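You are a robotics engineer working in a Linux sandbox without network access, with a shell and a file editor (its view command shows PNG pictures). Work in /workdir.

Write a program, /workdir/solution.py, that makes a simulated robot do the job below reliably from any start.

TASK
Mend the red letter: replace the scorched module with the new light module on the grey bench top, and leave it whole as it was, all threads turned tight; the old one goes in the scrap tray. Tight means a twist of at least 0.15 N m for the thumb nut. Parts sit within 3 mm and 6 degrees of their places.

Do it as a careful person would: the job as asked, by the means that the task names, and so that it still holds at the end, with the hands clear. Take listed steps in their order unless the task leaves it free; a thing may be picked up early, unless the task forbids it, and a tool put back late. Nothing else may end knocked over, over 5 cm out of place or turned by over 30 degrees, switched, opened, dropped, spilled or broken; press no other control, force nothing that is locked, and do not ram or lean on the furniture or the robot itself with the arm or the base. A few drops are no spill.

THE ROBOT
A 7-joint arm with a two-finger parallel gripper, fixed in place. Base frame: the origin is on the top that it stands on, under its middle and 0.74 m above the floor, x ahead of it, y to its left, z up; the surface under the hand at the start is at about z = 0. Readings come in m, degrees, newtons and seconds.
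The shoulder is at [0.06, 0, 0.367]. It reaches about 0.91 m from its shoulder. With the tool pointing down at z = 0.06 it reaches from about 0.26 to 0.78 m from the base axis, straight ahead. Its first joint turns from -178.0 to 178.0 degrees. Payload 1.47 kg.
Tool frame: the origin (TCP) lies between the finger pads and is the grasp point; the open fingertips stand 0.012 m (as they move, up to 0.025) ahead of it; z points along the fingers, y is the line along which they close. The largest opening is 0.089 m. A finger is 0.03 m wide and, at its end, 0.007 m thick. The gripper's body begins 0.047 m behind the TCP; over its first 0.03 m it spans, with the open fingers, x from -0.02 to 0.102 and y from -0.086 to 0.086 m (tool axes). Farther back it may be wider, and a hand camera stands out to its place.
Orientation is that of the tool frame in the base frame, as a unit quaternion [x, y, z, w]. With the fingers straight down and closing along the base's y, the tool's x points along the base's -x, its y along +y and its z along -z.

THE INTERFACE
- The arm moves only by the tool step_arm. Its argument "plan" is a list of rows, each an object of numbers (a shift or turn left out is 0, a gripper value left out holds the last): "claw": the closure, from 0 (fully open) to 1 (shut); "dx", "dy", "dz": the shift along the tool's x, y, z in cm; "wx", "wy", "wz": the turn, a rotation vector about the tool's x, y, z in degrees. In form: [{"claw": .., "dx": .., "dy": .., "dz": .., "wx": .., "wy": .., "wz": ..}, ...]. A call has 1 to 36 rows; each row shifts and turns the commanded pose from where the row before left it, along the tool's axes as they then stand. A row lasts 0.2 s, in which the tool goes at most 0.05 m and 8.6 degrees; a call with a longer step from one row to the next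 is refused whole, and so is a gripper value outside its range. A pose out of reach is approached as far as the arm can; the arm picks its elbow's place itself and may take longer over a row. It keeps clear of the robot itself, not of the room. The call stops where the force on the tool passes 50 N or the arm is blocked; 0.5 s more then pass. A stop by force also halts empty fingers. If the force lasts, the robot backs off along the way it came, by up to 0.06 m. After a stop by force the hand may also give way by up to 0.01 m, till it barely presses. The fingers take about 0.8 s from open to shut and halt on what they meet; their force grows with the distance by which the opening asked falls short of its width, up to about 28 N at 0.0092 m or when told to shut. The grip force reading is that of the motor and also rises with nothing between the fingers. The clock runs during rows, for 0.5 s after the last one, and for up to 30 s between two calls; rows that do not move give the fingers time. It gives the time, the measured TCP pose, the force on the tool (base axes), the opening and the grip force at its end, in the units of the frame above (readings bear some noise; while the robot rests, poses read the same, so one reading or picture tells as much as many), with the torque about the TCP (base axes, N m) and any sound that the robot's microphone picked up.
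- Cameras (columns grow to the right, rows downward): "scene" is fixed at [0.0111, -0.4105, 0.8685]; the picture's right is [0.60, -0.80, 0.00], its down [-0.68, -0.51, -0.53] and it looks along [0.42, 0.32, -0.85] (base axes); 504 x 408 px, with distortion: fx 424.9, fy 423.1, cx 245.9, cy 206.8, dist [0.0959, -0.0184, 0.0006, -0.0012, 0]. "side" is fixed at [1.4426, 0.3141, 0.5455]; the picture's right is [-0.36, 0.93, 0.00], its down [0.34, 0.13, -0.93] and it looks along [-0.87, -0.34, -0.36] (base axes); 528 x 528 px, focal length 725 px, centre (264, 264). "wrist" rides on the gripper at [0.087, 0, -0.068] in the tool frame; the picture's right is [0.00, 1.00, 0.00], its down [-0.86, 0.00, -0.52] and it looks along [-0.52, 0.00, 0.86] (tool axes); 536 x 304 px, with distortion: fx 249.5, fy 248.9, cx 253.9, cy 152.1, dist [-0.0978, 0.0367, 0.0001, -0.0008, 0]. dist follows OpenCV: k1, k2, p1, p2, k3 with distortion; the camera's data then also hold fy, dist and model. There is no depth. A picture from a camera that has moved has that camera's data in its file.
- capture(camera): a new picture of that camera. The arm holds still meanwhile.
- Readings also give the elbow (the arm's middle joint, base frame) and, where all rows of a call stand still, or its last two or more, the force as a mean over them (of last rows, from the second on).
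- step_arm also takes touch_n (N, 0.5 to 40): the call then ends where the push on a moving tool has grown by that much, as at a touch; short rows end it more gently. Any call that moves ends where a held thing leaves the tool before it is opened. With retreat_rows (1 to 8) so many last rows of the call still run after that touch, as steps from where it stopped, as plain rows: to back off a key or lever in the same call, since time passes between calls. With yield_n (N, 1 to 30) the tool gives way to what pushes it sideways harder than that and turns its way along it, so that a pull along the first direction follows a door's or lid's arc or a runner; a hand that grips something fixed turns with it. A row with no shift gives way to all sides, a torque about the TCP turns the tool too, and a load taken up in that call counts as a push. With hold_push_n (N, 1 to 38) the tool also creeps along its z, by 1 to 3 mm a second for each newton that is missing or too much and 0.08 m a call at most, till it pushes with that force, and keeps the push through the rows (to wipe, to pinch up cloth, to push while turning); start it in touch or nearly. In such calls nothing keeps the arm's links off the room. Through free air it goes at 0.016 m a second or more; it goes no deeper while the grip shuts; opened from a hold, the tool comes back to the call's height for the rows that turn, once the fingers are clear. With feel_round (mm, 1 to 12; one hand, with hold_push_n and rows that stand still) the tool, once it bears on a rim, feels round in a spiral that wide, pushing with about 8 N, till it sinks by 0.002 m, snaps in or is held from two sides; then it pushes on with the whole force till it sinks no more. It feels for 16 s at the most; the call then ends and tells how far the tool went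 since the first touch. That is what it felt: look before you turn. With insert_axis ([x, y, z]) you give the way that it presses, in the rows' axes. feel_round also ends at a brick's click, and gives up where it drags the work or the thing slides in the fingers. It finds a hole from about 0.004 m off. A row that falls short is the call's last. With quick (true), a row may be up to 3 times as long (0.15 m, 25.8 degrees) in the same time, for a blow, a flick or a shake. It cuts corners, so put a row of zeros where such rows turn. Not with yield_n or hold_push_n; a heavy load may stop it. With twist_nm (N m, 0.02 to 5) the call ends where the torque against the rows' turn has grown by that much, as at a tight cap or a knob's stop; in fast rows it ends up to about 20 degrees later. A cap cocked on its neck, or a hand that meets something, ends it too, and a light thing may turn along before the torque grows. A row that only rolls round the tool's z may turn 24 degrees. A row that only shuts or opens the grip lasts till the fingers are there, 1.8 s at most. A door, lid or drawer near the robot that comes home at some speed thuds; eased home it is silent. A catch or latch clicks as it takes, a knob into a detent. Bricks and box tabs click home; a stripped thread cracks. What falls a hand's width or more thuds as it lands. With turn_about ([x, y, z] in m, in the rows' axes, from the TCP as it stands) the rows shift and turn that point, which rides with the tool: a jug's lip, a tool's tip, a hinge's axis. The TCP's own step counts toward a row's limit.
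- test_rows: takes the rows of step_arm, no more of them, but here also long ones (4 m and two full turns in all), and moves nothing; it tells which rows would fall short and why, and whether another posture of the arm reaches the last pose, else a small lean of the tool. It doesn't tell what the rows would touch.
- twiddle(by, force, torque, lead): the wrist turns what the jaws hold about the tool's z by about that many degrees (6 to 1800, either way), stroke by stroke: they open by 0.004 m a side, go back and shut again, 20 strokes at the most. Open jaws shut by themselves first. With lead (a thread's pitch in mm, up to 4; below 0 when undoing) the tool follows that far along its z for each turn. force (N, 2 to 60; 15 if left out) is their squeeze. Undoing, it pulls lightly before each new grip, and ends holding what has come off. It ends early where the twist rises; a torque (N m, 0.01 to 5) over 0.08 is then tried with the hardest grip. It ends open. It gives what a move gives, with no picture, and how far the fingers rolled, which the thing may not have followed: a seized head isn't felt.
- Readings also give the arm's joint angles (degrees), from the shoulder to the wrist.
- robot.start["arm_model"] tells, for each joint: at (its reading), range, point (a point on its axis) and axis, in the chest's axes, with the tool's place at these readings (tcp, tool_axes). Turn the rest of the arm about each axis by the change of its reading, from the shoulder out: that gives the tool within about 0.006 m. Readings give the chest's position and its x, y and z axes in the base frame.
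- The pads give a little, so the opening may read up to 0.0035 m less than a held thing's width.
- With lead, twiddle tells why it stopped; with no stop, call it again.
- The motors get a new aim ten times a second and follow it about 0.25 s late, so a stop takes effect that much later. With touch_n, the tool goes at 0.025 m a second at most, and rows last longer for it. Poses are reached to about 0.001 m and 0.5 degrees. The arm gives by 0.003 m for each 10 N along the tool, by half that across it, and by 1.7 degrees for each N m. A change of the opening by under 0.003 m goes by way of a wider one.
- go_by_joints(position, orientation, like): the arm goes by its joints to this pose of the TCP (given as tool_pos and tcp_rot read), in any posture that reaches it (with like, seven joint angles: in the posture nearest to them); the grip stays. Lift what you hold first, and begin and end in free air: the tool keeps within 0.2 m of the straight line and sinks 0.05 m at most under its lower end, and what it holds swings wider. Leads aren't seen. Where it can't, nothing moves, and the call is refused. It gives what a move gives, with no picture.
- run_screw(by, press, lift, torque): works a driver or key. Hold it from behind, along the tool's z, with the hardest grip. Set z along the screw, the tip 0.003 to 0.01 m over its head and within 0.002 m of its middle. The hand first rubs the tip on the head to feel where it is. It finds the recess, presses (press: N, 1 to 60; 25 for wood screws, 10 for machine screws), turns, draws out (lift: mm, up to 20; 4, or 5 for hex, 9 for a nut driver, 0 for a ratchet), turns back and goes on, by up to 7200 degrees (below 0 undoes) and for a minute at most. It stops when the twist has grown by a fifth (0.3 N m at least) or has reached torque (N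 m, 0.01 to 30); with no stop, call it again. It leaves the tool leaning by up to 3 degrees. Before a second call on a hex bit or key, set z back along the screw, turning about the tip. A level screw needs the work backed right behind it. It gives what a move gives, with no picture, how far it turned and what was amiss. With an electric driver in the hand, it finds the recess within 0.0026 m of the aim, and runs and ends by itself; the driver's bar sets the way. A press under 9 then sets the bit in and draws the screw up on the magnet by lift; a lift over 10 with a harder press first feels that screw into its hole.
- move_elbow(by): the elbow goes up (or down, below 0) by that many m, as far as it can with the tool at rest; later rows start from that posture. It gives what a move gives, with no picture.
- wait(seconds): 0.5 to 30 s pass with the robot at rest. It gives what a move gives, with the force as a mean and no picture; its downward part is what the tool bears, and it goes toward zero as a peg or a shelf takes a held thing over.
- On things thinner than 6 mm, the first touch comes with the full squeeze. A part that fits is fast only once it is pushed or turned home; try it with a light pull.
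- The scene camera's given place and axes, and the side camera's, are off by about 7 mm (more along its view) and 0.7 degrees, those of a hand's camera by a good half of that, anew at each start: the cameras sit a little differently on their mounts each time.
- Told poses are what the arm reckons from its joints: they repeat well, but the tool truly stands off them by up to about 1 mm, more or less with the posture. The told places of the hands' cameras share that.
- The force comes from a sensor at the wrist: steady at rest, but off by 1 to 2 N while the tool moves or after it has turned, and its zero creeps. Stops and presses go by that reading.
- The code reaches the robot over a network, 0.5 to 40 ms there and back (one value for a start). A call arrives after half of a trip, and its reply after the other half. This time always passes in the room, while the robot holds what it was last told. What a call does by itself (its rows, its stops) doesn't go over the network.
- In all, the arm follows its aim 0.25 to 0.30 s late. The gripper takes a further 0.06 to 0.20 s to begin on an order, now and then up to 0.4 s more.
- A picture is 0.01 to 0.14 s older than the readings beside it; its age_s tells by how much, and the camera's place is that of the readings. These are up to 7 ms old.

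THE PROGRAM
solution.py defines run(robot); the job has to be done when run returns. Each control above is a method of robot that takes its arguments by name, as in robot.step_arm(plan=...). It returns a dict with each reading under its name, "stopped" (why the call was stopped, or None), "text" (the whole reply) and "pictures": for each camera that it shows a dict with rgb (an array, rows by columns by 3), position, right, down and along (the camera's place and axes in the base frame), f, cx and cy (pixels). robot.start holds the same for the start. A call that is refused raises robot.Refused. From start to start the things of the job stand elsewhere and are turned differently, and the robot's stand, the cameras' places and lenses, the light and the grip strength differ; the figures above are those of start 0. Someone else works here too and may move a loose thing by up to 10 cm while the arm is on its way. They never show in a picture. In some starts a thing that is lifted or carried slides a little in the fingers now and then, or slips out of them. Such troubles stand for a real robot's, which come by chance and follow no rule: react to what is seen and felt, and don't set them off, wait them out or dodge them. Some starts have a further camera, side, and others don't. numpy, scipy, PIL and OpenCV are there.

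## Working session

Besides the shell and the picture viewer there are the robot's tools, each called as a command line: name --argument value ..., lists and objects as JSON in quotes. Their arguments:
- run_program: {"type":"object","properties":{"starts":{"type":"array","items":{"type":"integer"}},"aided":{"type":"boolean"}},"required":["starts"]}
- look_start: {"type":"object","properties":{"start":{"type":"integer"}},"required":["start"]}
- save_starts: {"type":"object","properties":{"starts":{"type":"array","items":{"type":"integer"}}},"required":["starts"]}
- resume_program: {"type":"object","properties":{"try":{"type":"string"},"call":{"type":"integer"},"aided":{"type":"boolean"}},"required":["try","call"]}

Start 0 reads:
clock: 0.0
tool_pos: [0.4565, -0.0778, 0.2699]
tcp_rot: [0.0, 1.0, 0.0, 0.0]
ft_force: [0.0, 0.0, 0.0]
wrist_torque: [0.0, 0.0, 0.0]
finger_gap: 0.0887
finger_force: 0.0
joint angles: [-100.4, -54.7, 74.6, 131.5, 53.8, 77.2, 127.4]
elbow: [0.1509, 0.2179, 0.5482]
chest position: [-0.0001, 0.0, 0.3671]
chest axes: [[1.0, -0.0002, 0.0], [0.0002, 1.0, 0.0], [0.0, 0.0, 1.0]]
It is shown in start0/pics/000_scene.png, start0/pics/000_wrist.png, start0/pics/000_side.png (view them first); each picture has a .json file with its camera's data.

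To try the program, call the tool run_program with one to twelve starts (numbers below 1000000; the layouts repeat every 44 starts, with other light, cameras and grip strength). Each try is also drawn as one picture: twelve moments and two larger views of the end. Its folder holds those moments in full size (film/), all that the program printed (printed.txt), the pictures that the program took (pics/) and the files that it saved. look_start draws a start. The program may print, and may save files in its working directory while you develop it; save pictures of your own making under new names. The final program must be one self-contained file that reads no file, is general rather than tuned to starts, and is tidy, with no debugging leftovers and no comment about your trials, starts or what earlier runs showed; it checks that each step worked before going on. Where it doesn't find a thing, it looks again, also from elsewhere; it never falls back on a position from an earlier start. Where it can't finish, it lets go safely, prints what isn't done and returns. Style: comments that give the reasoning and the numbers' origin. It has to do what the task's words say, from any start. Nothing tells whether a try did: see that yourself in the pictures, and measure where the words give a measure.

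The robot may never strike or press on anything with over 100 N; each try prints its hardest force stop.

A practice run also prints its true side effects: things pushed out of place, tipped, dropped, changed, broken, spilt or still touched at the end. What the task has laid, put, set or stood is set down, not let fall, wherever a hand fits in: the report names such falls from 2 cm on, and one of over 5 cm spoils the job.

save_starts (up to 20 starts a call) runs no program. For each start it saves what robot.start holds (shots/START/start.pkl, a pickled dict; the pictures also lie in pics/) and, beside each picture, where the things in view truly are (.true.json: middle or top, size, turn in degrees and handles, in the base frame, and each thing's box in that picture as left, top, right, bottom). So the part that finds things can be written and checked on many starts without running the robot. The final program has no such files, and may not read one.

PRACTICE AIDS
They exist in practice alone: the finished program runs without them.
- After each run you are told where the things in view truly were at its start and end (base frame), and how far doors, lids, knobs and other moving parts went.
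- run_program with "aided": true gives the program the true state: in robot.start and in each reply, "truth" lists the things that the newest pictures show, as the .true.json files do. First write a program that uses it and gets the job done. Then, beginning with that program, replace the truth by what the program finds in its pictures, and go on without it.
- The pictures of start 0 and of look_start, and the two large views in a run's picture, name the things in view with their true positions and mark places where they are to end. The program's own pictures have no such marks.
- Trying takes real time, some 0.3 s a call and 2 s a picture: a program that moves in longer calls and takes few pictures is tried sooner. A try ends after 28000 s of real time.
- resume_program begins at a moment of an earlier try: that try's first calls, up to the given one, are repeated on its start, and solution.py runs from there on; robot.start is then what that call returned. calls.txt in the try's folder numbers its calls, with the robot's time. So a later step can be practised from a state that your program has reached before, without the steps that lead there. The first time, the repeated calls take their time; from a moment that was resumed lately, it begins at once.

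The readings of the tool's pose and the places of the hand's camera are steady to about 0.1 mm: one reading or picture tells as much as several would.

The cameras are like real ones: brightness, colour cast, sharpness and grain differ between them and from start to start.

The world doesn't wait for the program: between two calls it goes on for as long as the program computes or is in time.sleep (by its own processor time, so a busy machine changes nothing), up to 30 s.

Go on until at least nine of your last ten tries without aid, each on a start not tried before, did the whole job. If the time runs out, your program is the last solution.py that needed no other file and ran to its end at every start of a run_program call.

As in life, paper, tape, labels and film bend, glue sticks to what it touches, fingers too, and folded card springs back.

```bash
cd /workdir; ls -laR . | head -50; cat start0/pics/*.json; nproc; free -g; python3 -c "import cv2, scipy, numpy; print(cv2.__version__, scipy.__version__, numpy.__version__)"
```

```text
.:
total 16
drwxr-xr-x  4 agent agent 4096 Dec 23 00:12 .
drwxr-xr-x 22 root  root  4096 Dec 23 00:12 ..
drwxr-xr-x  2 agent agent 4096 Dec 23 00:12 pics
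drwxr-xr-x  3 agent agent 4096 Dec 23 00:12 start0

./pics:
total 8
drwxr-xr-x 2 agent agent 4096 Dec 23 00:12 .
drwxr-xr-x 4 agent agent 4096 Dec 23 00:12 ..

./start0:
total 12
drwxr-xr-x 3 agent agent 4096 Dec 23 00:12 .
drwxr-xr-x 4 agent agent 4096 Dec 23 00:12 ..
drwxr-xr-x 2 agent agent 4096 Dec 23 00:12 pics

./start0/pics:
total 848
drwxr-xr-x 2 agent agent   4096 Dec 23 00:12 .
drwxr-xr-x 3 agent agent   4096 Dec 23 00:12 ..
-rw-r--r-- 1 agent agent    278 Jan  1  1970 000_scene.json
-rw-r--r-- 1 agent agent 280150 Jan  1  1970 000_scene.png
-rw-r--r-- 1 agent agent    198 Jan  1  1970 000_side.json
-rw-r--r-- 1 agent agent 361355 Jan  1  1970 000_side.png
-rw-r--r-- 1 agent agent    274 Jan  1  1970 000_wrist.json
-rw-r--r-- 1 agent agent 196811 Jan  1  1970 000_wrist.png
{"position": [0.0111, -0.4105, 0.8685], "right": [0.6003, -0.7998, 0.0], "down": [-0.6786, -0.5093, -0.5293], "along": [0.4233, 0.3177, -0.8484], "f": 424.9, "cx": 245.9, "cy": 206.8, "fy": 423.1, "dist": [0.0959, -0.0184, 0.0006, -0.0012, 0], "model": "radial", "age_s": 0.069}{"position": [1.4426, 0.3141, 0.5455], "right": [-0.3621, 0.9321, 0.0], "down": [0.3392, 0.1318, -0.9314], "along": [-0.8682, -0.3373, -0.3639], "f": 725.3, "cx": 264.0, "cy": 264.0, "age_s": 0.059}{"position": [0.3691, -0.0781, 0.3374], "right": [-0.0, 1.0, -0.0015], "down": [0.8566, 0.0008, 0.5161], "along": [0.5161, -0.0013, -0.8566], "f": 249.5, "cx": 253.9, "cy": 152.1, "fy": 248.9, "dist": [-0.0978, 0.0367, 0.0001, -0.0008, 0], "model": "radial", "age_s": 0.045}2
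               total        used        free      shared  buff/cache   available
Mem:               3           0           3           0           0           3
Swap:              0           0           0
4.12.0 1.16.1 2.3.5
```

View /workdir/start0/pics/000_scene.png

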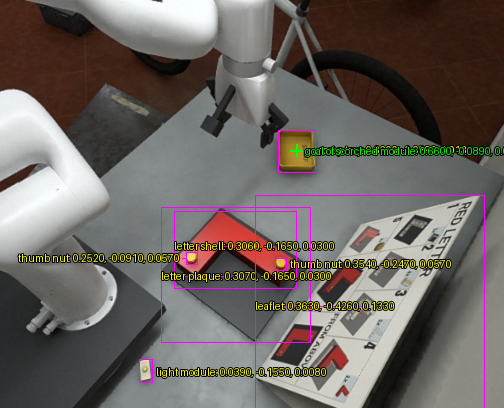

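View /workdir/start0/pics/000_wrist.png

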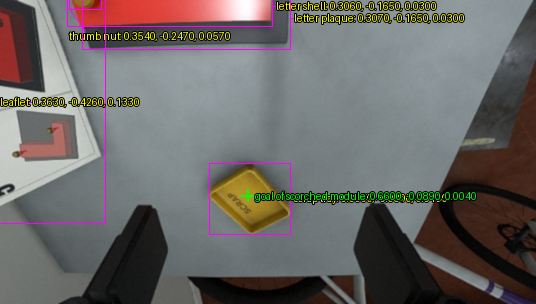

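View /workdir/start0/pics/000_side.png

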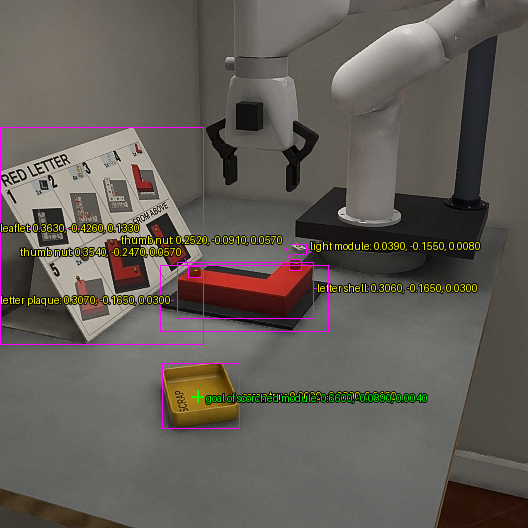

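save_starts --starts '[0,1,2,3,4,5,6,7,8,9,10,11,12,13,14,15,16,17,18,19]'

```text
shots/0: start.pkl, pics/000_scene.true.json, pics/000_wrist.true.json, pics/000_side.true.json
shots/1: start.pkl, pics/000_scene.true.json, pics/000_wrist.true.json, pics/000_side.true.json
shots/2: start.pkl, pics/000_scene.true.json, pics/000_wrist.true.json, pics/000_side.true.json
shots/3: start.pkl, pics/000_scene.true.json, pics/000_wrist.true.json, pics/000_side.true.json
shots/4: start.pkl, pics/000_scene.true.json, pics/000_wrist.true.json, pics/000_side.true.json
shots/5: start.pkl, pics/000_scene.true.json, pics/000_wrist.true.json, pics/000_side.true.json
shots/6: start.pkl, pics/000_scene.true.json, pics/000_wrist.true.json, pics/000_side.true.json
shots/7: start.pkl, pics/000_scene.true.json, pics/000_wrist.true.json, pics/000_side.true.json
shots/8: start.pkl, pics/000_scene.true.json, pics/000_wrist.true.json, pics/000_side.true.json
shots/9: start.pkl, pics/000_scene.true.json, pics/000_wrist.true.json, pics/000_side.true.json
shots/10: start.pkl, pics/000_scene.true.json, pics/000_wrist.true.json, pics/000_side.true.json
shots/11: start.pkl, pics/000_scene.true.json, pics/000_wrist.true.json, pics/000_side.true.json
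shots/12: start.pkl, pics/000_scene.true.json, pics/000_wrist.true.json, pics/000_side.true.json
shots/13: start.pkl, pics/000_scene.true.json, pics/000_wrist.true.json, pics/000_side.true.json
shots/14: start.pkl, pics/000_scene.true.json, pics/000_wrist.true.json, pics/000_side.true.json
shots/15: start.pkl, pics/000_scene.true.json, pics/000_wrist.true.json, pics/000_side.true.json
shots/16: start.pkl, pics/000_scene.true.json, pics/000_wrist.true.json, pics/000_side.true.json
shots/17: start.pkl, pics/000_scene.true.json, pics/000_wrist.true.json, pics/000_side.true.json
shots/18: start.pkl, pics/000_scene.true.json, pics/000_wrist.true.json, pics/000_side.true.json
shots/19: start.pkl, pics/000_scene.true.json, pics/000_wrist.true.json, pics/000_side.true.json
```

```bash
cd /workdir; ls -R shots/0; cat shots/0/pics/000_scene.true.json; echo; python3 -c "
import pickle
s=pickle.load(open('shots/0/start.pkl','rb'))
for k,v in s.items():
    if k!='pictures': print(k, repr(v))
for k,v in s['pictures'].items():
    print(k,{a:(b if a!='rgb' else b.shape) for a,b in v.items()})
"
```

```text
shots/0:
pics
start.pkl

shots/0/pics:
000_scene.json
000_scene.png
000_scene.true.json
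000_side.json
000_side.png
000_side.true.json
000_wrist.json
000_wrist.png
000_wrist.true.json
{"time_s": 0.0, "things": [{"name": "light module", "centre": [0.039, -0.155, 0.008], "size": [0.036, 0.018, 0.016], "yaw": 50.0, "tilt": 0, "foot_top_z": [0.0, 0.017], "box": [139, 359, 152, 382]}, {"name": "letter shell", "centre": [0.306, -0.165, 0.03], "size": [0.152, 0.204, 0.04], "yaw": 180.0, "tilt": 0, "foot_top_z": [0.01, 0.05], "box": [174, 211, 296, 288]}, {"name": "thumb nut", "centre": [0.354, -0.247, 0.057], "size": [0.023, 0.023, 0.014], "yaw": 180.0, "tilt": 0, "foot_top_z": [0.05, 0.064], "box": [275, 258, 286, 270]}, {"name": "thumb nut", "centre": [0.252, -0.091, 0.057], "size": [0.023, 0.023, 0.014], "yaw": 180.0, "tilt": 0, "foot_top_z": [0.05, 0.064], "box": [186, 252, 197, 264]}, {"name": "scrap tray", "top": [0.66, -0.089, 0.004], "size": [0.114, 0.084], "yaw": -144.0}, {"name": "letter plaque", "centre": [0.307, -0.165, 0.03], "size": [0.205, 0.25, 0.059], "yaw": 180.0, "tilt": 0, "foot_top_z": [0.0, 0.059], "box": [161, 207, 310, 342]}, {"name": "scrap tray", "centre": [0.66, -0.089, 0.013], "size": [0.12, 0.09, 0.025], "yaw": -144.0, "tilt": 0, "foot_top_z": [0.0, 0.025], "box": [278, 130, 315, 172]}, {"name": "leaflet", "centre": [0.363, -0.426, 0.133], "size": [0.42, 0.193, 0.265], "yaw": 180.0, "tilt": 0, "foot_top_z": [0.0, 0.265], "box": [255, 195, 484, 420]}]}
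stopped None
text 'clock: 0.0\ntool_pos: [0.4565, -0.0778, 0.2699]\ntcp_rot: [0.0, 1.0, 0.0, 0.0]\nft_force: [0.0, 0.0, 0.0]\nwrist_torque: [0.0, 0.0, 0.0]\nfinger_gap: 0.0887\nfinger_force: 0.0\njoint angles: [-100.4, -54.7, 74.6, 131.5, 53.8, 77.2, 127.4]\nelbow: [0.1509, 0.2179, 0.5482]\nchest position: [-0.0001, 0.0, 0.3671]\nchest axes: [[1.0, -0.0002, 0.0], [0.0002, 1.0, 0.0], [0.0, 0.0, 1.0]]'
clock 0.0
tool_pos [0.4565, -0.0778, 0.2699]
tcp_rot [0.0, 1.0, 0.0, 0.0]
ft_force [0.0, 0.0, 0.0]
wrist_torque [0.0, 0.0, 0.0]
finger_gap 0.0887
finger_force 0.0
joint angles [-100.4, -54.7, 74.6, 131.5, 53.8, 77.2, 127.4]
elbow [0.1509, 0.2179, 0.5482]
chest position [-0.0001, 0.0, 0.3671]
chest axes [[1.0, -0.0002, 0.0], [0.0002, 1.0, 0.0], [0.0, 0.0, 1.0]]
arm_model {'at': [-100.37, -54.68, 74.63, 131.49, 53.78, 77.2, 127.36], 'range': [[-175.0, 175.0], [-116.0, 118.0], [-175.0, 175.0], [-3.0, 181.0], [-175.0, 175.0], [-95.0, 178.0], [-175.0, 175.0]], 'point': [[0.06, 0.0, 0.0], [0.06, 0.0, 0.0], [0.103, 0.2352, 0.1694], [0.1514, 0.2182, 0.1808], [0.4101, -0.0172, 0.1497], [0.4101, -0.0172, 0.1497], [0.4563, -0.0776, 0.0528]], 'axis': [[0.0, 0.0, 1.0], [0.9837, -0.18, 0.0], [0.1469, 0.8027, 0.5781], [0.361, 0.5006, -0.7868], [0.5925, -0.7746, -0.221], [0.7943, 0.6075, 0.0001], [0.0004, -0.0004, -1.0]], 'slides': [False, False, False, False, False, False, False], 'tcp': [0.4564, -0.0777, -0.097], 'tool_axes': [[-1.0, -0.0009, -0.0004], [-0.0009, 1.0, -0.0004], [0.0004, -0.0004, -1.0]]}
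scene {'position': array([ 0.0111, -0.4105,  0.8685]), 'right': array([ 0.6003, -0.7998,  0.    ]), 'down': array([-0.6786, -0.5093, -0.5293]), 'along': array([ 0.4233,  0.3177, -0.8484]), 'f': 424.9, 'cx': 245.9, 'cy': 206.8, 'fy': 423.1, 'dist': array([ 0.0959, -0.0184,  0.0006, -0.0012,  0.    ]), 'model': 'radial', 'age_s': 0.069, 'rgb': (408, 504, 3)}
wrist {'position': array([ 0.3691, -0.0781,  0.3374]), 'right': array([-0.    ,  1.    , -0.0015]), 'down': array([8.566e-01, 8.000e-04, 5.161e-01]), 'along': array([ 0.5161, -0.0013, -0.8566]), 'f': 249.5, 'cx': 253.9, 'cy': 152.1, 'fy': 248.9, 'dist': array([-0.0978,  0.0367,  0.0001, -0.0008,  0.    ]), 'model': 'radial', 'age_s': 0.045, 'rgb': (304, 536, 3)}
side {'position': array([1.4426, 0.3141, 0.5455]), 'right': array([-0.3621,  0.9321,  0.    ]), 'down': array([ 0.3392,  0.1318, -0.9314]), 'along': array([-0.8682, -0.3373, -0.3639]), 'f': 725.3, 'cx': 264.0, 'cy': 264.0, 'age_s': 0.059, 'rgb': (528, 528, 3)}
```

save_starts --starts '[20,21,22,23,24,25,26,27,28,29,30,31,32,33,34,35,36,37,38,39]'

```text
shots/20: start.pkl, pics/000_scene.true.json, pics/000_wrist.true.json, pics/000_side.true.json
shots/21: start.pkl, pics/000_scene.true.json, pics/000_wrist.true.json, pics/000_side.true.json
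shots/22: start.pkl, pics/000_scene.true.json, pics/000_wrist.true.json, pics/000_side.true.json
shots/23: start.pkl, pics/000_scene.true.json, pics/000_wrist.true.json, pics/000_side.true.json
shots/24: start.pkl, pics/000_scene.true.json, pics/000_wrist.true.json, pics/000_side.true.json
shots/25: start.pkl, pics/000_scene.true.json, pics/000_wrist.true.json, pics/000_side.true.json
shots/26: start.pkl, pics/000_scene.true.json, pics/000_wrist.true.json, pics/000_side.true.json
shots/27: start.pkl, pics/000_scene.true.json, pics/000_wrist.true.json, pics/000_side.true.json
shots/28: start.pkl, pics/000_scene.true.json, pics/000_wrist.true.json, pics/000_side.true.json
shots/29: start.pkl, pics/000_scene.true.json, pics/000_wrist.true.json, pics/000_side.true.json
shots/30: start.pkl, pics/000_scene.true.json, pics/000_wrist.true.json, pics/000_side.true.json
shots/31: start.pkl, pics/000_scene.true.json, pics/000_wrist.true.json, pics/000_side.true.json
shots/32: start.pkl, pics/000_scene.true.json, pics/000_wrist.true.json, pics/000_side.true.json
shots/33: start.pkl, pics/000_scene.true.json, pics/000_wrist.true.json, pics/000_side.true.json
shots/34: start.pkl, pics/000_scene.true.json, pics/000_wrist.true.json, pics/000_side.true.json
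shots/35: start.pkl, pics/000_scene.true.json, pics/000_wrist.true.json, pics/000_side.true.json
shots/36: start.pkl, pics/000_scene.true.json, pics/000_wrist.true.json, pics/000_side.true.json
shots/37: start.pkl, pics/000_scene.true.json, pics/000_wrist.true.json, pics/000_side.true.json
shots/38: start.pkl, pics/000_scene.true.json, pics/000_wrist.true.json, pics/000_side.true.json
shots/39: start.pkl, pics/000_scene.true.json, pics/000_wrist.true.json, pics/000_side.true.json
```

save_starts --starts '[40,41,42,43]'

```text
shots/40: start.pkl, pics/000_scene.true.json, pics/000_wrist.true.json, pics/000_side.true.json
shots/41: start.pkl, pics/000_scene.true.json, pics/000_wrist.true.json, pics/000_side.true.json
shots/42: start.pkl, pics/000_scene.true.json, pics/000_wrist.true.json, pics/000_side.true.json
shots/43: start.pkl, pics/000_scene.true.json, pics/000_wrist.true.json, pics/000_side.true.json
```

```bash
cd /workdir; mkdir -p dev; cat > dev/list.py <<'E'
import pickle,json,glob,numpy as np,cv2
ims=[]
for i in range(44):
    s=pickle.load(open(f'shots/{i}/start.pkl','rb'))
    th={}
    for f in glob.glob(f'shots/{i}/pics/*.true.json'):
        for t in json.load(open(f))['things']:
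            if 'centre' in t: th[(t['name'],tuple(t['centre']))]=t
    print(i,s['tool_pos'],s['tcp_rot'],list(s['pictures']),s['chest position'],s['joint angles'], s['pictures']['scene']['position'], s['pictures']['wrist']['rgb'].shape, s['pictures']['wrist']['f'])
    for k in sorted(th): print('    ',k[0],th[k]['centre'],th[k]['size'],th[k]['yaw'])
    ims.append(cv2.resize(s['pictures']['scene']['rgb'],(504,408)))
for j in range(4):
    sub=ims[j*12:j*12+12]
    while len(sub)<12: sub.append(sub[0]*0)
    cv2.imwrite(f'dev/m{j}.png',np.vstack([np.hstack(sub[k*4:k*4+4]) for k in range(3)])[...,::-1])
E
python3 dev/list.py > dev/list.txt; head -100 dev/list.txt
```

```text
0 [0.4565, -0.0778, 0.2699] [0.0, 1.0, 0.0, 0.0] ['scene', 'wrist', 'side'] [-0.0001, 0.0, 0.3671] [-100.4, -54.7, 74.6, 131.5, 53.8, 77.2, 127.4] [ 0.0111 -0.4105  0.8685] (304, 536, 3) 249.5
     leaflet [0.363, -0.426, 0.133] [0.42, 0.193, 0.265] 180.0
     letter plaque [0.307, -0.165, 0.03] [0.205, 0.25, 0.059] 180.0
     letter shell [0.306, -0.165, 0.03] [0.152, 0.204, 0.04] 180.0
     light module [0.039, -0.155, 0.008] [0.036, 0.018, 0.016] 50.0
     scrap tray [0.66, -0.089, 0.013] [0.12, 0.09, 0.025] -144.0
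     thumb nut [0.252, -0.091, 0.057] [0.023, 0.023, 0.014] 180.0
     thumb nut [0.354, -0.247, 0.057] [0.023, 0.023, 0.014] 180.0
1 [0.4468, 0.1195, 0.3189] [-0.001, 1.0, -0.001, 0.0] ['scene', 'wrist', 'side'] [-0.0001, 0.0003, 0.3669] [93.7, -34.3, -66.0, 128.8, -33.3, 70.3, -135.6] [0.8695 0.3874 0.6843] (304, 536, 3) 249.5
     letter plaque [0.357, -0.115, 0.03] [0.205, 0.25, 0.059] 180.0
     letter shell [0.356, -0.115, 0.03] [0.152, 0.204, 0.04] 180.0
     light module [0.091, -0.156, 0.008] [0.036, 0.018, 0.016] 16.0
     scrap tray [0.632, -0.114, 0.013] [0.12, 0.09, 0.025] -174.0
     thumb nut [0.302, -0.041, 0.057] [0.023, 0.023, 0.014] 180.0
     thumb nut [0.404, -0.197, 0.057] [0.023, 0.023, 0.014] 180.0
2 [0.4372, -0.1427, 0.3012] [0.0, 1.0, 0.0, 0.0] ['scene', 'wrist', 'side'] [-0.0001, -0.0, 0.3672] [-49.4, -12.3, 27.4, 133.0, 6.6, 58.1, 153.9] [0.8457 0.2506 0.6803] (304, 536, 3) 249.5
     leaflet [0.231, -0.423, 0.133] [0.42, 0.193, 0.265] -180.0
     letter plaque [0.257, -0.165, 0.03] [0.205, 0.25, 0.059] 180.0
     letter shell [0.256, -0.165, 0.03] [0.152, 0.204, 0.04] 180.0
     light module [0.302, 0.087, 0.008] [0.036, 0.018, 0.016] -16.0
     scrap tray [0.474, -0.17, 0.013] [0.12, 0.09, 0.025] 162.0
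     thumb nut [0.202, -0.091, 0.057] [0.023, 0.023, 0.014] 180.0
     thumb nut [0.304, -0.247, 0.057] [0.023, 0.023, 0.014] 180.0
3 [0.3967, -0.3217, 0.2891] [0.001, 1.0, 0.0, 0.0] ['scene', 'wrist', 'side'] [-0.0, 0.0001, 0.3671] [-41.3, 1.6, -2.4, 121.6, 0.1, 56.9, 136.3] [0.9006 0.0936 0.6966] (304, 536, 3) 249.5
     leaflet [0.369, -0.523, 0.133] [0.42, 0.193, 0.265] 177.0
     letter plaque [0.257, -0.265, 0.03] [0.205, 0.25, 0.059] 180.0
     letter shell [0.256, -0.265, 0.03] [0.152, 0.204, 0.04] 180.0
     light module [0.011, -0.341, 0.008] [0.036, 0.018, 0.016] -80.0
     scrap tray [0.548, -0.281, 0.013] [0.12, 0.09, 0.025] 145.0
     thumb nut [0.202, -0.191, 0.057] [0.023, 0.023, 0.014] 180.0
     thumb nut [0.304, -0.347, 0.057] [0.023, 0.023, 0.014] 180.0
4 [0.4621, -0.0247, 0.2839] [0.0, 1.0, 0.0, 0.001] ['scene', 'wrist', 'side'] [-0.0001, -0.0001, 0.367] [76.2, -36.2, -71.2, 132.6, -37.7, 66.0, -153.6] [ 0.9131 -0.3029  0.6769] (304, 536, 3) 249.5
     letter plaque [0.257, -0.215, 0.03] [0.205, 0.25, 0.059] 180.0
     letter shell [0.256, -0.215, 0.03] [0.152, 0.204, 0.04] 180.0
     light module [0.018, -0.304, 0.008] [0.036, 0.018, 0.016] 167.0
     scrap tray [0.513, -0.236, 0.013] [0.12, 0.09, 0.025] 165.0
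     thumb nut [0.202, -0.141, 0.057] [0.023, 0.023, 0.014] 180.0
     thumb nut [0.304, -0.297, 0.057] [0.023, 0.023, 0.014] 180.0
5 [0.3664, -0.3254, 0.3352] [-0.001, 1.0, 0.0, 0.0] ['scene', 'wrist', 'side'] [-0.0, 0.0, 0.3671] [-49.0, -4.5, 2.2, 120.6, 0.2, 63.9, 133.1] [0.7658 0.2767 0.6763] (304, 536, 3) 249.5
     leaflet [0.172, -0.527, 0.133] [0.42, 0.193, 0.265] 178.0
     letter plaque [0.207, -0.265, 0.03] [0.205, 0.25, 0.059] 180.0
     letter shell [0.206, -0.265, 0.03] [0.152, 0.204, 0.04] 180.0
     light module [-0.008, -0.287, 0.008] [0.036, 0.018, 0.016] 179.0
     scrap tray [0.491, -0.133, 0.013] [0.12, 0.09, 0.025] 147.0
     thumb nut [0.152, -0.191, 0.057] [0.023, 0.023, 0.014] 180.0
     thumb nut [0.254, -0.347, 0.057] [0.023, 0.023, 0.014] 180.0
6 [0.5016, -0.1838, 0.2405] [0.001, 1.0, 0.0, -0.001] ['scene', 'wrist', 'side'] [-0.0001, 0.0001, 0.367] [-13.7, 7.8, -9.1, 122.6, 1.6, 49.7, 156.3] [0.9828 0.1301 0.5538] (304, 536, 3) 249.5
     leaflet [0.289, -0.464, 0.133] [0.42, 0.193, 0.265] -177.0
     letter plaque [0.258, -0.215, 0.03] [0.205, 0.25, 0.059] -180.0
     letter shell [0.256, -0.215, 0.03] [0.152, 0.204, 0.04] -180.0
     light module [0.062, -0.262, 0.008] [0.036, 0.018, 0.016] 119.0
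     scrap tray [0.554, -0.182, 0.013] [0.12, 0.09, 0.025] 166.0
     thumb nut [0.202, -0.141, 0.057] [0.023, 0.023, 0.014] 180.0
     thumb nut [0.304, -0.297, 0.057] [0.023, 0.023, 0.014] 180.0
7 [0.2386, 0.2739, 0.3469] [0.001, 1.0, 0.0, 0.0] ['scene', 'wrist', 'side'] [0.0001, 0.0, 0.3669] [49.7, -29.2, 6.2, 140.7, 3.3, 68.3, -126.1] [-0.0988  1.1491  1.0758] (304, 536, 3) 249.5
     leaflet [0.585, 0.283, 0.133] [0.42, 0.193, 0.265] -92.0
     letter plaque [0.315, 0.358, 0.03] [0.205, 0.25, 0.059] -90.0
     letter shell [0.315, 0.356, 0.03] [0.152, 0.204, 0.04] -90.0
     light module [0.21, 0.091, 0.008] [0.036, 0.018, 0.016] -32.0
     thumb nut [0.241, 0.302, 0.057] [0.023, 0.023, 0.014] -90.0
     thumb nut [0.397, 0.404, 0.057] [0.023, 0.023, 0.014] -90.0
8 [0.2706, 0.2572, 0.3115] [-0.001, 1.0, -0.001, 0.0] ['scene', 'wrist', 'side'] [-0.0001, 0.0, 0.3669] [43.7, -26.1, 6.4, 144.4, 3.1, 61.8, -132.2] [-0.1387  1.1453  0.9249] (304, 536, 3) 249.5
     leaflet [0.597, 0.374, 0.133] [0.42, 0.193, 0.265] -89.0
     letter plaque [0.315, 0.358, 0.03] [0.205, 0.25, 0.059] -90.0
     letter shell [0.315, 0.356, 0.03] [0.152, 0.204, 0.04] -90.0
     light module [0.255, 0.148, 0.008] [0.036, 0.018, 0.016] -89.0
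     scrap tray [0.323, 0.564, 0.013] [0.12, 0.09, 0.025] -51.0
     thumb nut [0.241, 0.302, 0.057] [0.023, 0.023, 0.014] -90.0
     thumb nut [0.397, 0.404, 0.057] [0.023, 0.023, 0.014] -90.0
9 [0.1532, 0.3904, 0.241] [0.0, 1.0, 0.0, 0.0] ['scene', 'wrist', 'side'] [-0.0, 0.0, 0.3672] [70.4, -6.0, 6.1, 138.8, 0.9, 47.2, -104.2] [0.0449 0.9369 0.7619] (304, 536, 3) 249.5
     letter plaque [0.315, 0.358, 0.03] [0.205, 0.25, 0.059] -90.0
     letter shell [0.315, 0.356, 0.03] [0.152, 0.204, 0.04] -90.0
     light module [0.293, 0.139, 0.008] [0.036, 0.018, 0.016] -155.0
     scrap tray [0.292, 0.606, 0.013] [0.12, 0.09, 0.025] -112.0
     thumb nut [0.241, 0.302, 0.057] [0.023, 0.023, 0.014] -90.0
     thumb nut [0.397, 0.404, 0.057] [0.023, 0.023, 0.014] -90.0
10 [0.511, -0.1566, 0.272] [-0.001, 1.0, 0.0, 0.001] ['scene', 'wrist', 'side'] [0.0, -0.0001, 0.3672] [56.9, 48.8, -92.9, 116.7, 51.3, 74.7, 124.4] [-0.2048 -0.0806  0.8487] (304, 536, 3) 249.5
     letter plaque [0.207, -0.315, 0.03] [0.205, 0.25, 0.059] 180.0
     letter shell [0.206, -0.315, 0.03] [0.152, 0.204, 0.04] 180.0
     light module [0.001, -0.393, 0.008] [0.036, 0.018, 0.016] 91.0
     scrap tray [0.472, -0.15, 0.013] [0.12, 0.09, 0.025] 177.0
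     thumb nut [0.152, -0.241, 0.057] [0.023, 0.023, 0.014] 180.0
     thumb nut [0.254, -0.397, 0.057] [0.023, 0.023, 0.014] 180.0
11 [0.2351, -0.3802, 0.2633] [0.0, 1.0, 0.0, 0.0] ['scene', 'wrist', 'side'] [0.0001, -0.0002, 0.3669] [-67.7, -5.0, 2.4, 133.7, 0.3, 51.3, 114.5] [0.955  0.1321 0.7546] (304, 536, 3) 249.5
     leaflet [0.274, -0.425, 0.133] [0.42, 0.193, 0.265] 174.0
     letter plaque [0.307, -0.165, 0.03] [0.205, 0.25, 0.059] 180.0
     letter shell [0.306, -0.165, 0.03] [0.152, 0.204, 0.04] 180.0
     light module [0.058, -0.167, 0.008] [0.036, 0.018, 0.016] -7.0
     thumb nut [0.252, -0.091, 0.057] [0.023, 0.023, 0.014] 180.0
     thumb nut [0.354, -0.247, 0.057] [0.023, 0.023, 0.014] 180.0
12 [0.2523, -0.4198, 0.308] [0.0, 1.0, 0.0, 0.0] ['scene', 'wrist', 'side'] [-0.0, -0.0001, 0.3669] [-66.4, -0.4, 1.1, 120.6, 0.0, 59.7, 114.7] [1.0324 0.2315 1.0825] (304, 536, 3) 249.5
     leaflet [0.279, -0.516, 0.133] [0.42, 0.193, 0.265] -176.0
     letter plaque [0.257, -0.265, 0.03] [0.205, 0.25, 0.059] 180.0
     letter shell [0.256, -0.265, 0.03] [0.152, 0.204, 0.04] 180.0
     light module [-0.006, -0.225, 0.008] [0.036, 0.018, 0.016] 122.0
     thumb nut [0.202, -0.191, 0.057] [0.023, 0.023, 0.014] 180.0
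     thumb nut [0.304, -0.347, 0.057] [0.023, 0.023, 0.014] 180.0
13 [0.3753, -0.2491, 0.3188] [0.0, 1.0, 0.0, 0.0] ['scene', 'wrist', 'side'] [-0.0001, 0.0001, 0.3669] [-45.1, -12.4, 6.4, 131.4, 1.6, 60.9, 140.4] [0.9145 0.2147 0.7495] (304, 536, 3) 249.5
     leaflet [0.425, -0.488, 0.133] [0.42, 0.193, 0.265] -179.0
     letter plaque [0.307, -0.215, 0.03] [0.205, 0.25, 0.059] 180.0
```

View /workdir/dev/m0.png

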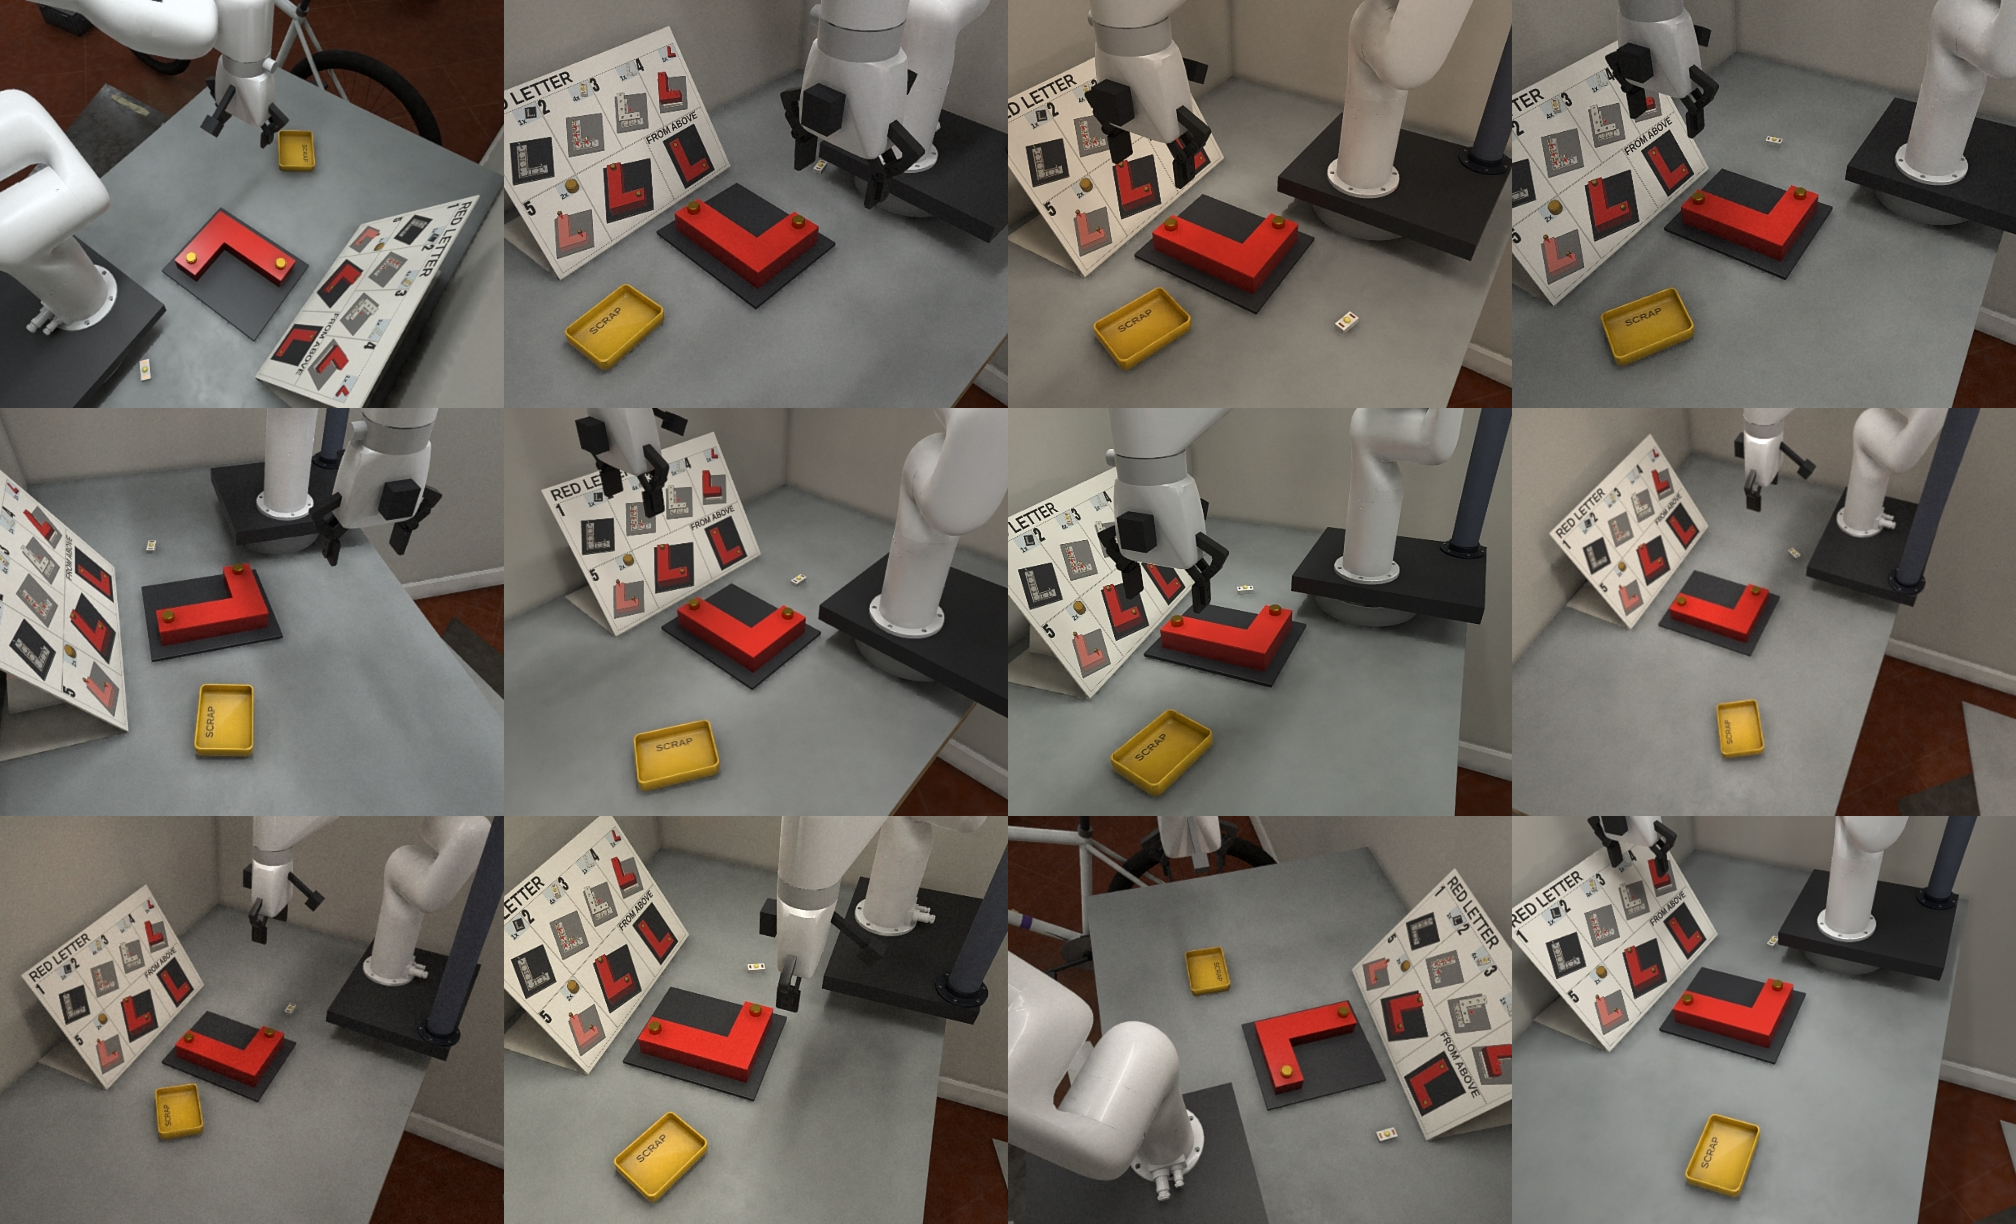

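```bash
cd /workdir; cat > dev/list2.py <<'E'
import pickle,json,glob,numpy as np,cv2
for i in range(44):
    s=pickle.load(open(f'shots/{i}/start.pkl','rb'))
    th={}
    for f in glob.glob(f'shots/{i}/pics/*.true.json'):
        for t in json.load(open(f))['things']:
            if 'centre' in t: th[t['name']]=t
    def g(n):
        if n not in th: return '       -        '
        t=th[n]; return '%6.3f %6.3f %4d'%(t['centre'][0],t['centre'][1],t['yaw'])
    w=s['pictures']['wrist']
    print('%2d'%i,'S',g('letter shell'),'| M',g('light module'),'| T',g('scrap tray'),'| L',g('leaflet'),'|',np.round(s['tool_pos'],2), w['f'],w['cx'], set(th)-{'letter shell','light module','scrap tray','leaflet','thumb nut','letter plaque'} or '')
E
python3 dev/list2.py
```

```text
 0 S  0.306 -0.165  180 | M  0.039 -0.155   50 | T  0.660 -0.089 -144 | L  0.363 -0.426  180 | [ 0.46 -0.08  0.27] 249.5 253.9 
 1 S  0.356 -0.115  180 | M  0.091 -0.156   16 | T  0.632 -0.114 -174 | L        -         | [0.45 0.12 0.32] 249.5 253.9 
 2 S  0.256 -0.165  180 | M  0.302  0.087  -16 | T  0.474 -0.170  162 | L  0.231 -0.423 -180 | [ 0.44 -0.14  0.3 ] 249.5 253.9 
 3 S  0.256 -0.265  180 | M  0.011 -0.341  -80 | T  0.548 -0.281  145 | L  0.369 -0.523  177 | [ 0.4  -0.32  0.29] 249.5 253.9 
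 4 S  0.256 -0.215  180 | M  0.018 -0.304  167 | T  0.513 -0.236  165 | L        -         | [ 0.46 -0.02  0.28] 249.5 253.9 
 5 S  0.206 -0.265  180 | M -0.008 -0.287  179 | T  0.491 -0.133  147 | L  0.172 -0.527  178 | [ 0.37 -0.33  0.34] 249.5 253.9 
 6 S  0.256 -0.215 -180 | M  0.062 -0.262  119 | T  0.554 -0.182  166 | L  0.289 -0.464 -177 | [ 0.5  -0.18  0.24] 249.5 253.9 
 7 S  0.315  0.356  -90 | M  0.210  0.091  -32 | T        -         | L  0.585  0.283  -92 | [0.24 0.27 0.35] 249.5 253.9 
 8 S  0.315  0.356  -90 | M  0.255  0.148  -89 | T  0.323  0.564  -51 | L  0.597  0.374  -89 | [0.27 0.26 0.31] 249.5 253.9 
 9 S  0.315  0.356  -90 | M  0.293  0.139 -155 | T  0.292  0.606 -112 | L        -         | [0.15 0.39 0.24] 249.5 253.9 
10 S  0.206 -0.315  180 | M  0.001 -0.393   91 | T  0.472 -0.150  177 | L        -         | [ 0.51 -0.16  0.27] 249.5 253.9 
11 S  0.306 -0.165  180 | M  0.058 -0.167   -7 | T        -         | L  0.274 -0.425  174 | [ 0.24 -0.38  0.26] 249.5 253.9 
12 S  0.256 -0.265  180 | M -0.006 -0.225  122 | T        -         | L  0.279 -0.516 -176 | [ 0.25 -0.42  0.31] 249.5 253.9 
13 S  0.306 -0.215  180 | M  0.118 -0.265  -50 | T  0.617 -0.302  157 | L  0.425 -0.488 -179 | [ 0.38 -0.25  0.32] 249.5 253.9 
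14 S  0.306 -0.315  180 | M  0.055 -0.315 -174 | T  0.578 -0.348  152 | L  0.405 -0.558  179 | [ 0.23 -0.47  0.25] 249.5 253.9 
15 S  0.474  0.029 -135 | M  0.346 -0.130 -143 | T        -         | L  0.626 -0.188 -136 | [ 0.45 -0.12  0.35] 249.5 253.9 
16 S  0.306 -0.265  180 | M  0.142 -0.290   37 | T  0.654 -0.119 -143 | L        -         | [0.51 0.05 0.34] 249.5 253.9 
17 S  0.206 -0.265  180 | M  0.054 -0.282 -138 | T  0.488 -0.339  167 | L  0.111 -0.524  175 | [ 0.37 -0.31  0.26] 249.5 253.9 
18 S  0.306 -0.315 -180 | M  0.425 -0.049    5 | T  0.589 -0.162  146 | L  0.253 -0.567 -177 | [ 0.35 -0.39  0.25] 249.5 253.9 
19 S  0.206 -0.315  180 | M -0.012 -0.158  169 | T  0.435 -0.325  156 | L        -         | [ 0.44 -0.2   0.3 ] 249.5 253.9 
20 S  0.315  0.356  -90 | M  0.257  0.187  -54 | T        -         | L  0.592  0.347  -91 | [0.52 0.12 0.25] 249.5 253.9 
21 S  0.256 -0.265  180 | M  0.052 -0.292 -138 | T  0.567 -0.108  166 | L        -         | [0.46 0.07 0.28] 249.5 253.9 
22 S  0.256 -0.165  180 | M  0.089 -0.243  -25 | T  0.508 -0.138 -173 | L        -         | [0.46 0.06 0.26] 249.5 253.9 
23 S  0.156 -0.265  180 | M -0.024 -0.250   39 | T        -         | L  0.180 -0.536  179 | [ 0.12 -0.43  0.32] 249.5 253.9 
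24 S  0.256 -0.215  180 | M -0.011 -0.225 -152 | T  0.519 -0.172 -171 | L        -         | [ 0.46 -0.01  0.28] 249.5 253.9 
25 S  0.206 -0.265  180 | M  0.045 -0.212  -71 | T  0.430 -0.320  163 | L  0.190 -0.527 -177 | [ 0.28 -0.34  0.28] 249.5 253.9 
26 S  0.256 -0.315 -180 | M  0.042 -0.283    0 | T        -         | L  0.253 -0.577  178 | [ 0.04 -0.44  0.26] 249.5 253.9 
27 S  0.306 -0.215  180 | M  0.381  0.028  -35 | T  0.576 -0.112  156 | L        -         | [ 0.43 -0.03  0.35] 249.5 253.9 
28 S  0.256 -0.115  180 | M  0.014 -0.212  -85 | T        -         | L  0.226 -0.361  178 | [ 0.35 -0.26  0.32] 249.5 253.9 
29 S  0.306 -0.215  180 | M  0.152 -0.242  -46 | T        -         | L  0.291 -0.498  179 | [ 0.18 -0.36  0.24] 249.5 253.9 
30 S  0.156 -0.315  180 | M -0.038 -0.383  175 | T  0.443 -0.159 -165 | L  0.155 -0.568 -177 | [ 0.24 -0.37  0.34] 249.5 253.9 
31 S  0.256 -0.165  180 | M  0.002 -0.204  -10 | T        -         | L  0.256 -0.412  178 | [ 0.28 -0.31  0.32] 249.5 253.9 
32 S  0.256 -0.215  180 | M  0.308  0.045  -79 | T  0.500 -0.136 -146 | L        -         | [0.51 0.01 0.29] 249.5 253.9 
33 S  0.306 -0.215 -180 | M  0.063 -0.204 -135 | T  0.657 -0.083 -144 | L        -         | [0.52 0.1  0.25] 249.5 253.9 
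34 S  0.444  0.315    0 | M  0.624  0.295    8 | T        -         | L        -         | [0.44 0.02 0.3 ] 249.5 253.9 
35 S  0.206 -0.265  180 | M  0.062 -0.256  143 | T  0.575 -0.214  145 | L  0.204 -0.523 -177 | [ 0.34 -0.29  0.24] 249.5 253.9 
36 S  0.474  0.029 -135 | M  0.282 -0.011 -147 | T        -         | L  0.705 -0.104 -137 | [ 0.41 -0.1   0.33] 249.5 253.9 
37 S  0.315  0.356  -90 | M  0.281  0.189  -82 | T        -         | L  0.565  0.339  -88 | [0.52 0.14 0.24] 249.5 253.9 
38 S  0.256 -0.215  180 | M  0.045 -0.177  -49 | T        -         | L  0.202 -0.465 -179 | [ 0.19 -0.42  0.27] 249.5 253.9 
39 S  0.306 -0.165  180 | M  0.164 -0.259   95 | T  0.627 -0.198 -157 | L  0.390 -0.429  178 | [ 0.45 -0.1   0.32] 249.5 253.9 
40 S  0.256 -0.265  180 | M  0.033 -0.335  170 | T  0.565 -0.316 -167 | L  0.163 -0.520 -176 | [ 0.39 -0.23  0.31] 249.5 253.9 
41 S  0.256 -0.315  180 | M  0.091 -0.326   86 | T  0.482 -0.367  167 | L        -         | [ 0.48 -0.18  0.28] 249.5 253.9 
42 S  0.306 -0.265  180 | M  0.338 -0.077  -11 | T  0.505 -0.094 -157 | L  0.282 -0.526  179 | [ 0.31 -0.28  0.32] 249.5 253.9 
43 S  0.206 -0.265  180 | M  0.042 -0.153 -179 | T        -         | L  0.251 -0.512  177 | [ 0.   -0.53  0.31] 249.5 253.9 
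```

View /workdir/dev/m2.png

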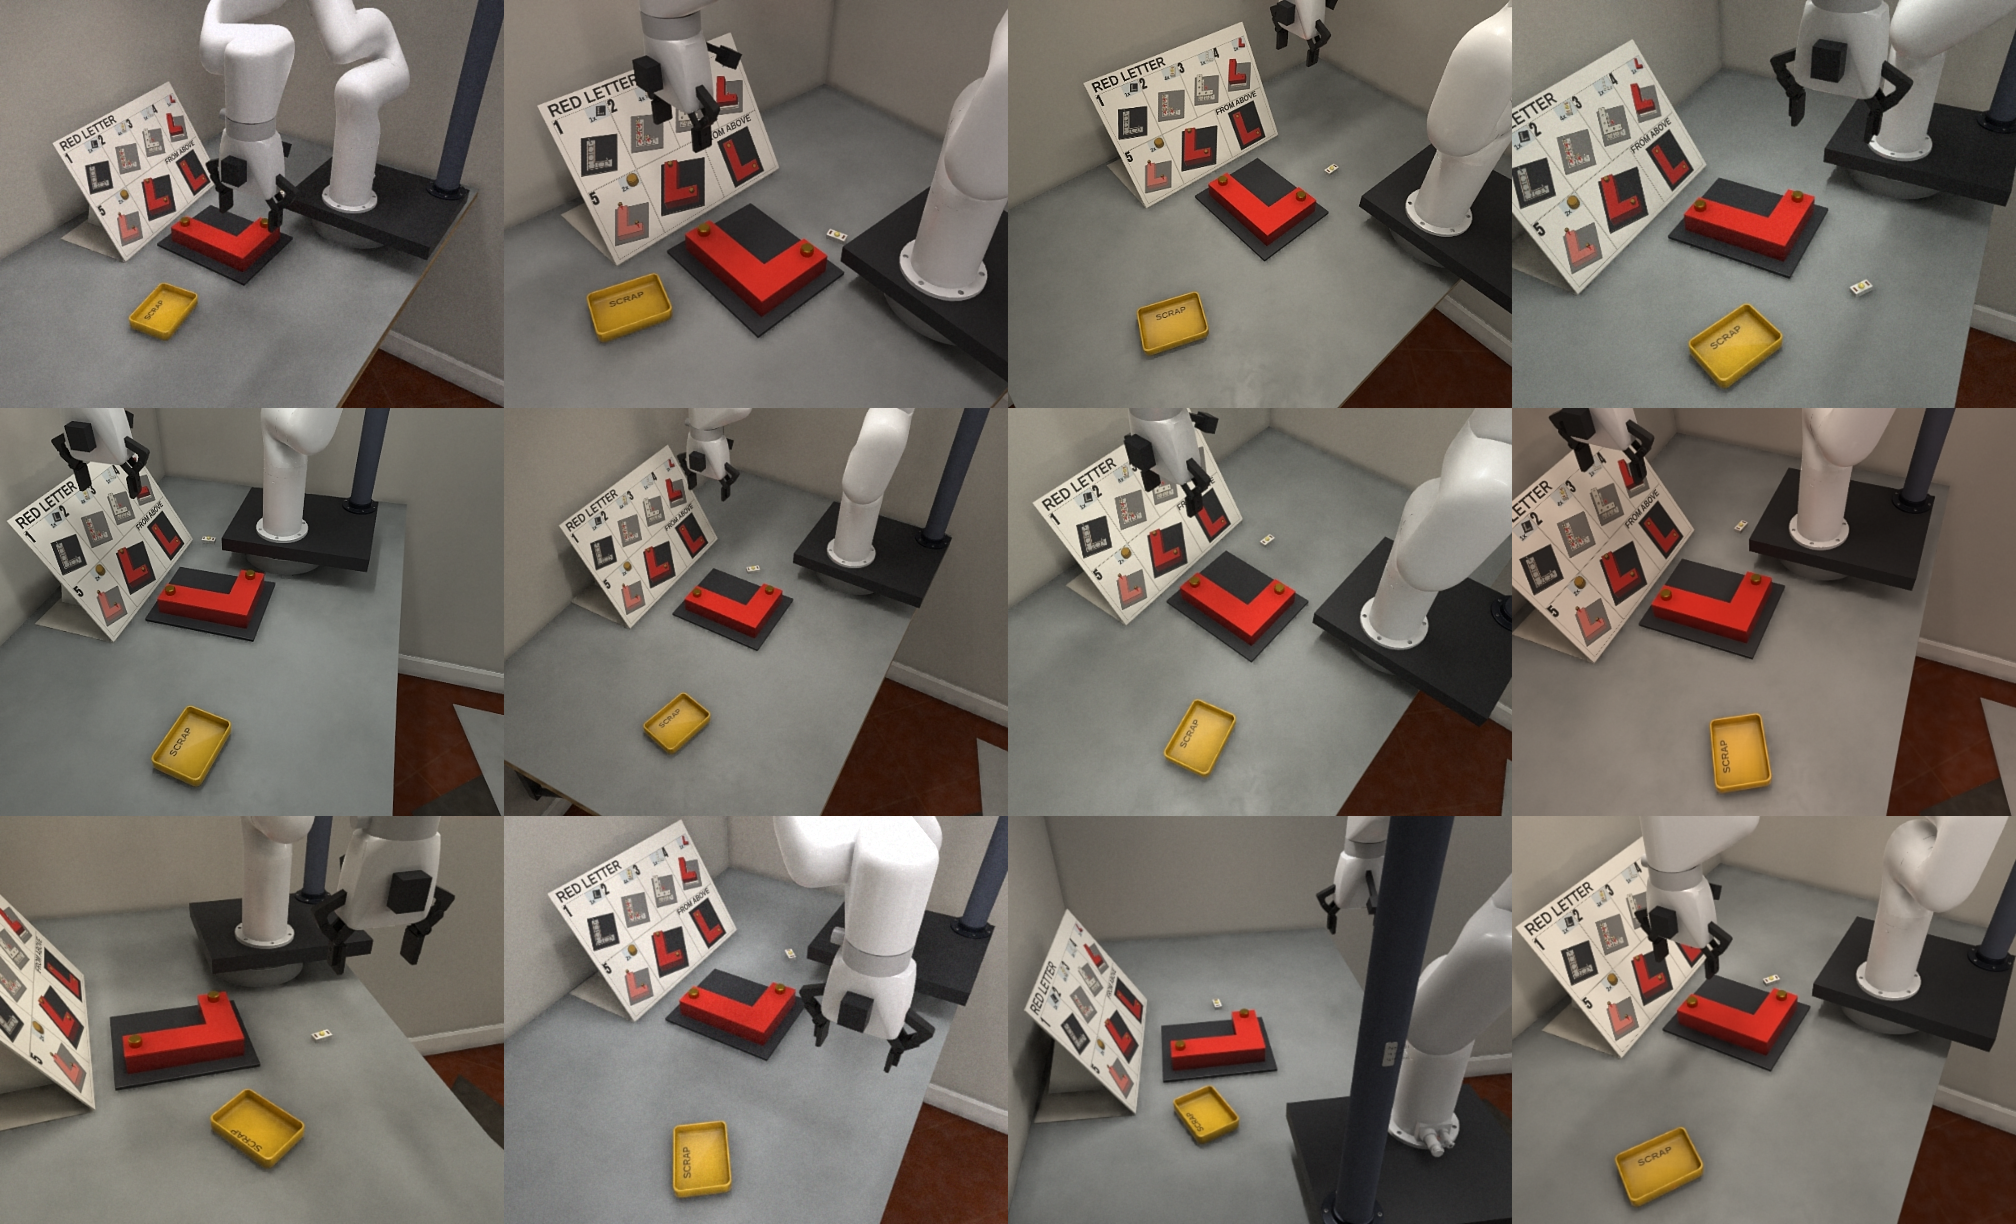

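```bash
cd /workdir; cat > dev/mont.py <<'E'
import pickle,sys,numpy as np,cv2
rows=[]
for i in sys.argv[1:]:
    s=pickle.load(open(f'shots/{i}/start.pkl','rb'))
    r=[]
    for c in ('scene','side','wrist'):
        im=s['pictures'][c]['rgb']; h=408; r.append(cv2.resize(im,(int(im.shape[1]*h/im.shape[0]),h)))
        print(i,c,im.shape,s['pictures'][c]['position'],s['pictures'][c]['f'])
    rows.append(np.hstack(r))
cv2.imwrite('dev/m.png',np.vstack(rows)[...,::-1])
E
python3 dev/mont.py 19 43 34 36
```

```text
19 scene (408, 504, 3) [-0.2028 -0.0911  0.8221] 425.6
19 side (528, 528, 3) [ 0.5827 -0.5545  0.8219] 605.5
19 wrist (304, 536, 3) [ 0.3482 -0.1944  0.3652] 249.5
43 scene (408, 504, 3) [1.1934 0.2029 0.8638] 545.6
43 side (528, 528, 3) [ 0.7782 -0.4082  0.8746] 552.1
43 wrist (304, 536, 3) [-0.0809 -0.5315  0.3739] 249.5
34 scene (408, 504, 3) [-0.5584  0.3973  0.7843] 545.6
34 side (528, 528, 3) [0.4212 0.0481 0.949 ] 713.6
34 wrist (304, 536, 3) [0.3493 0.0157 0.365 ] 249.5
36 scene (408, 504, 3) [0.627  0.7172 0.6516] 541.0
36 side (528, 528, 3) [0.5139 0.1326 0.9582] 508.9
36 wrist (304, 536, 3) [ 0.3264 -0.0998  0.3958] 249.5
```

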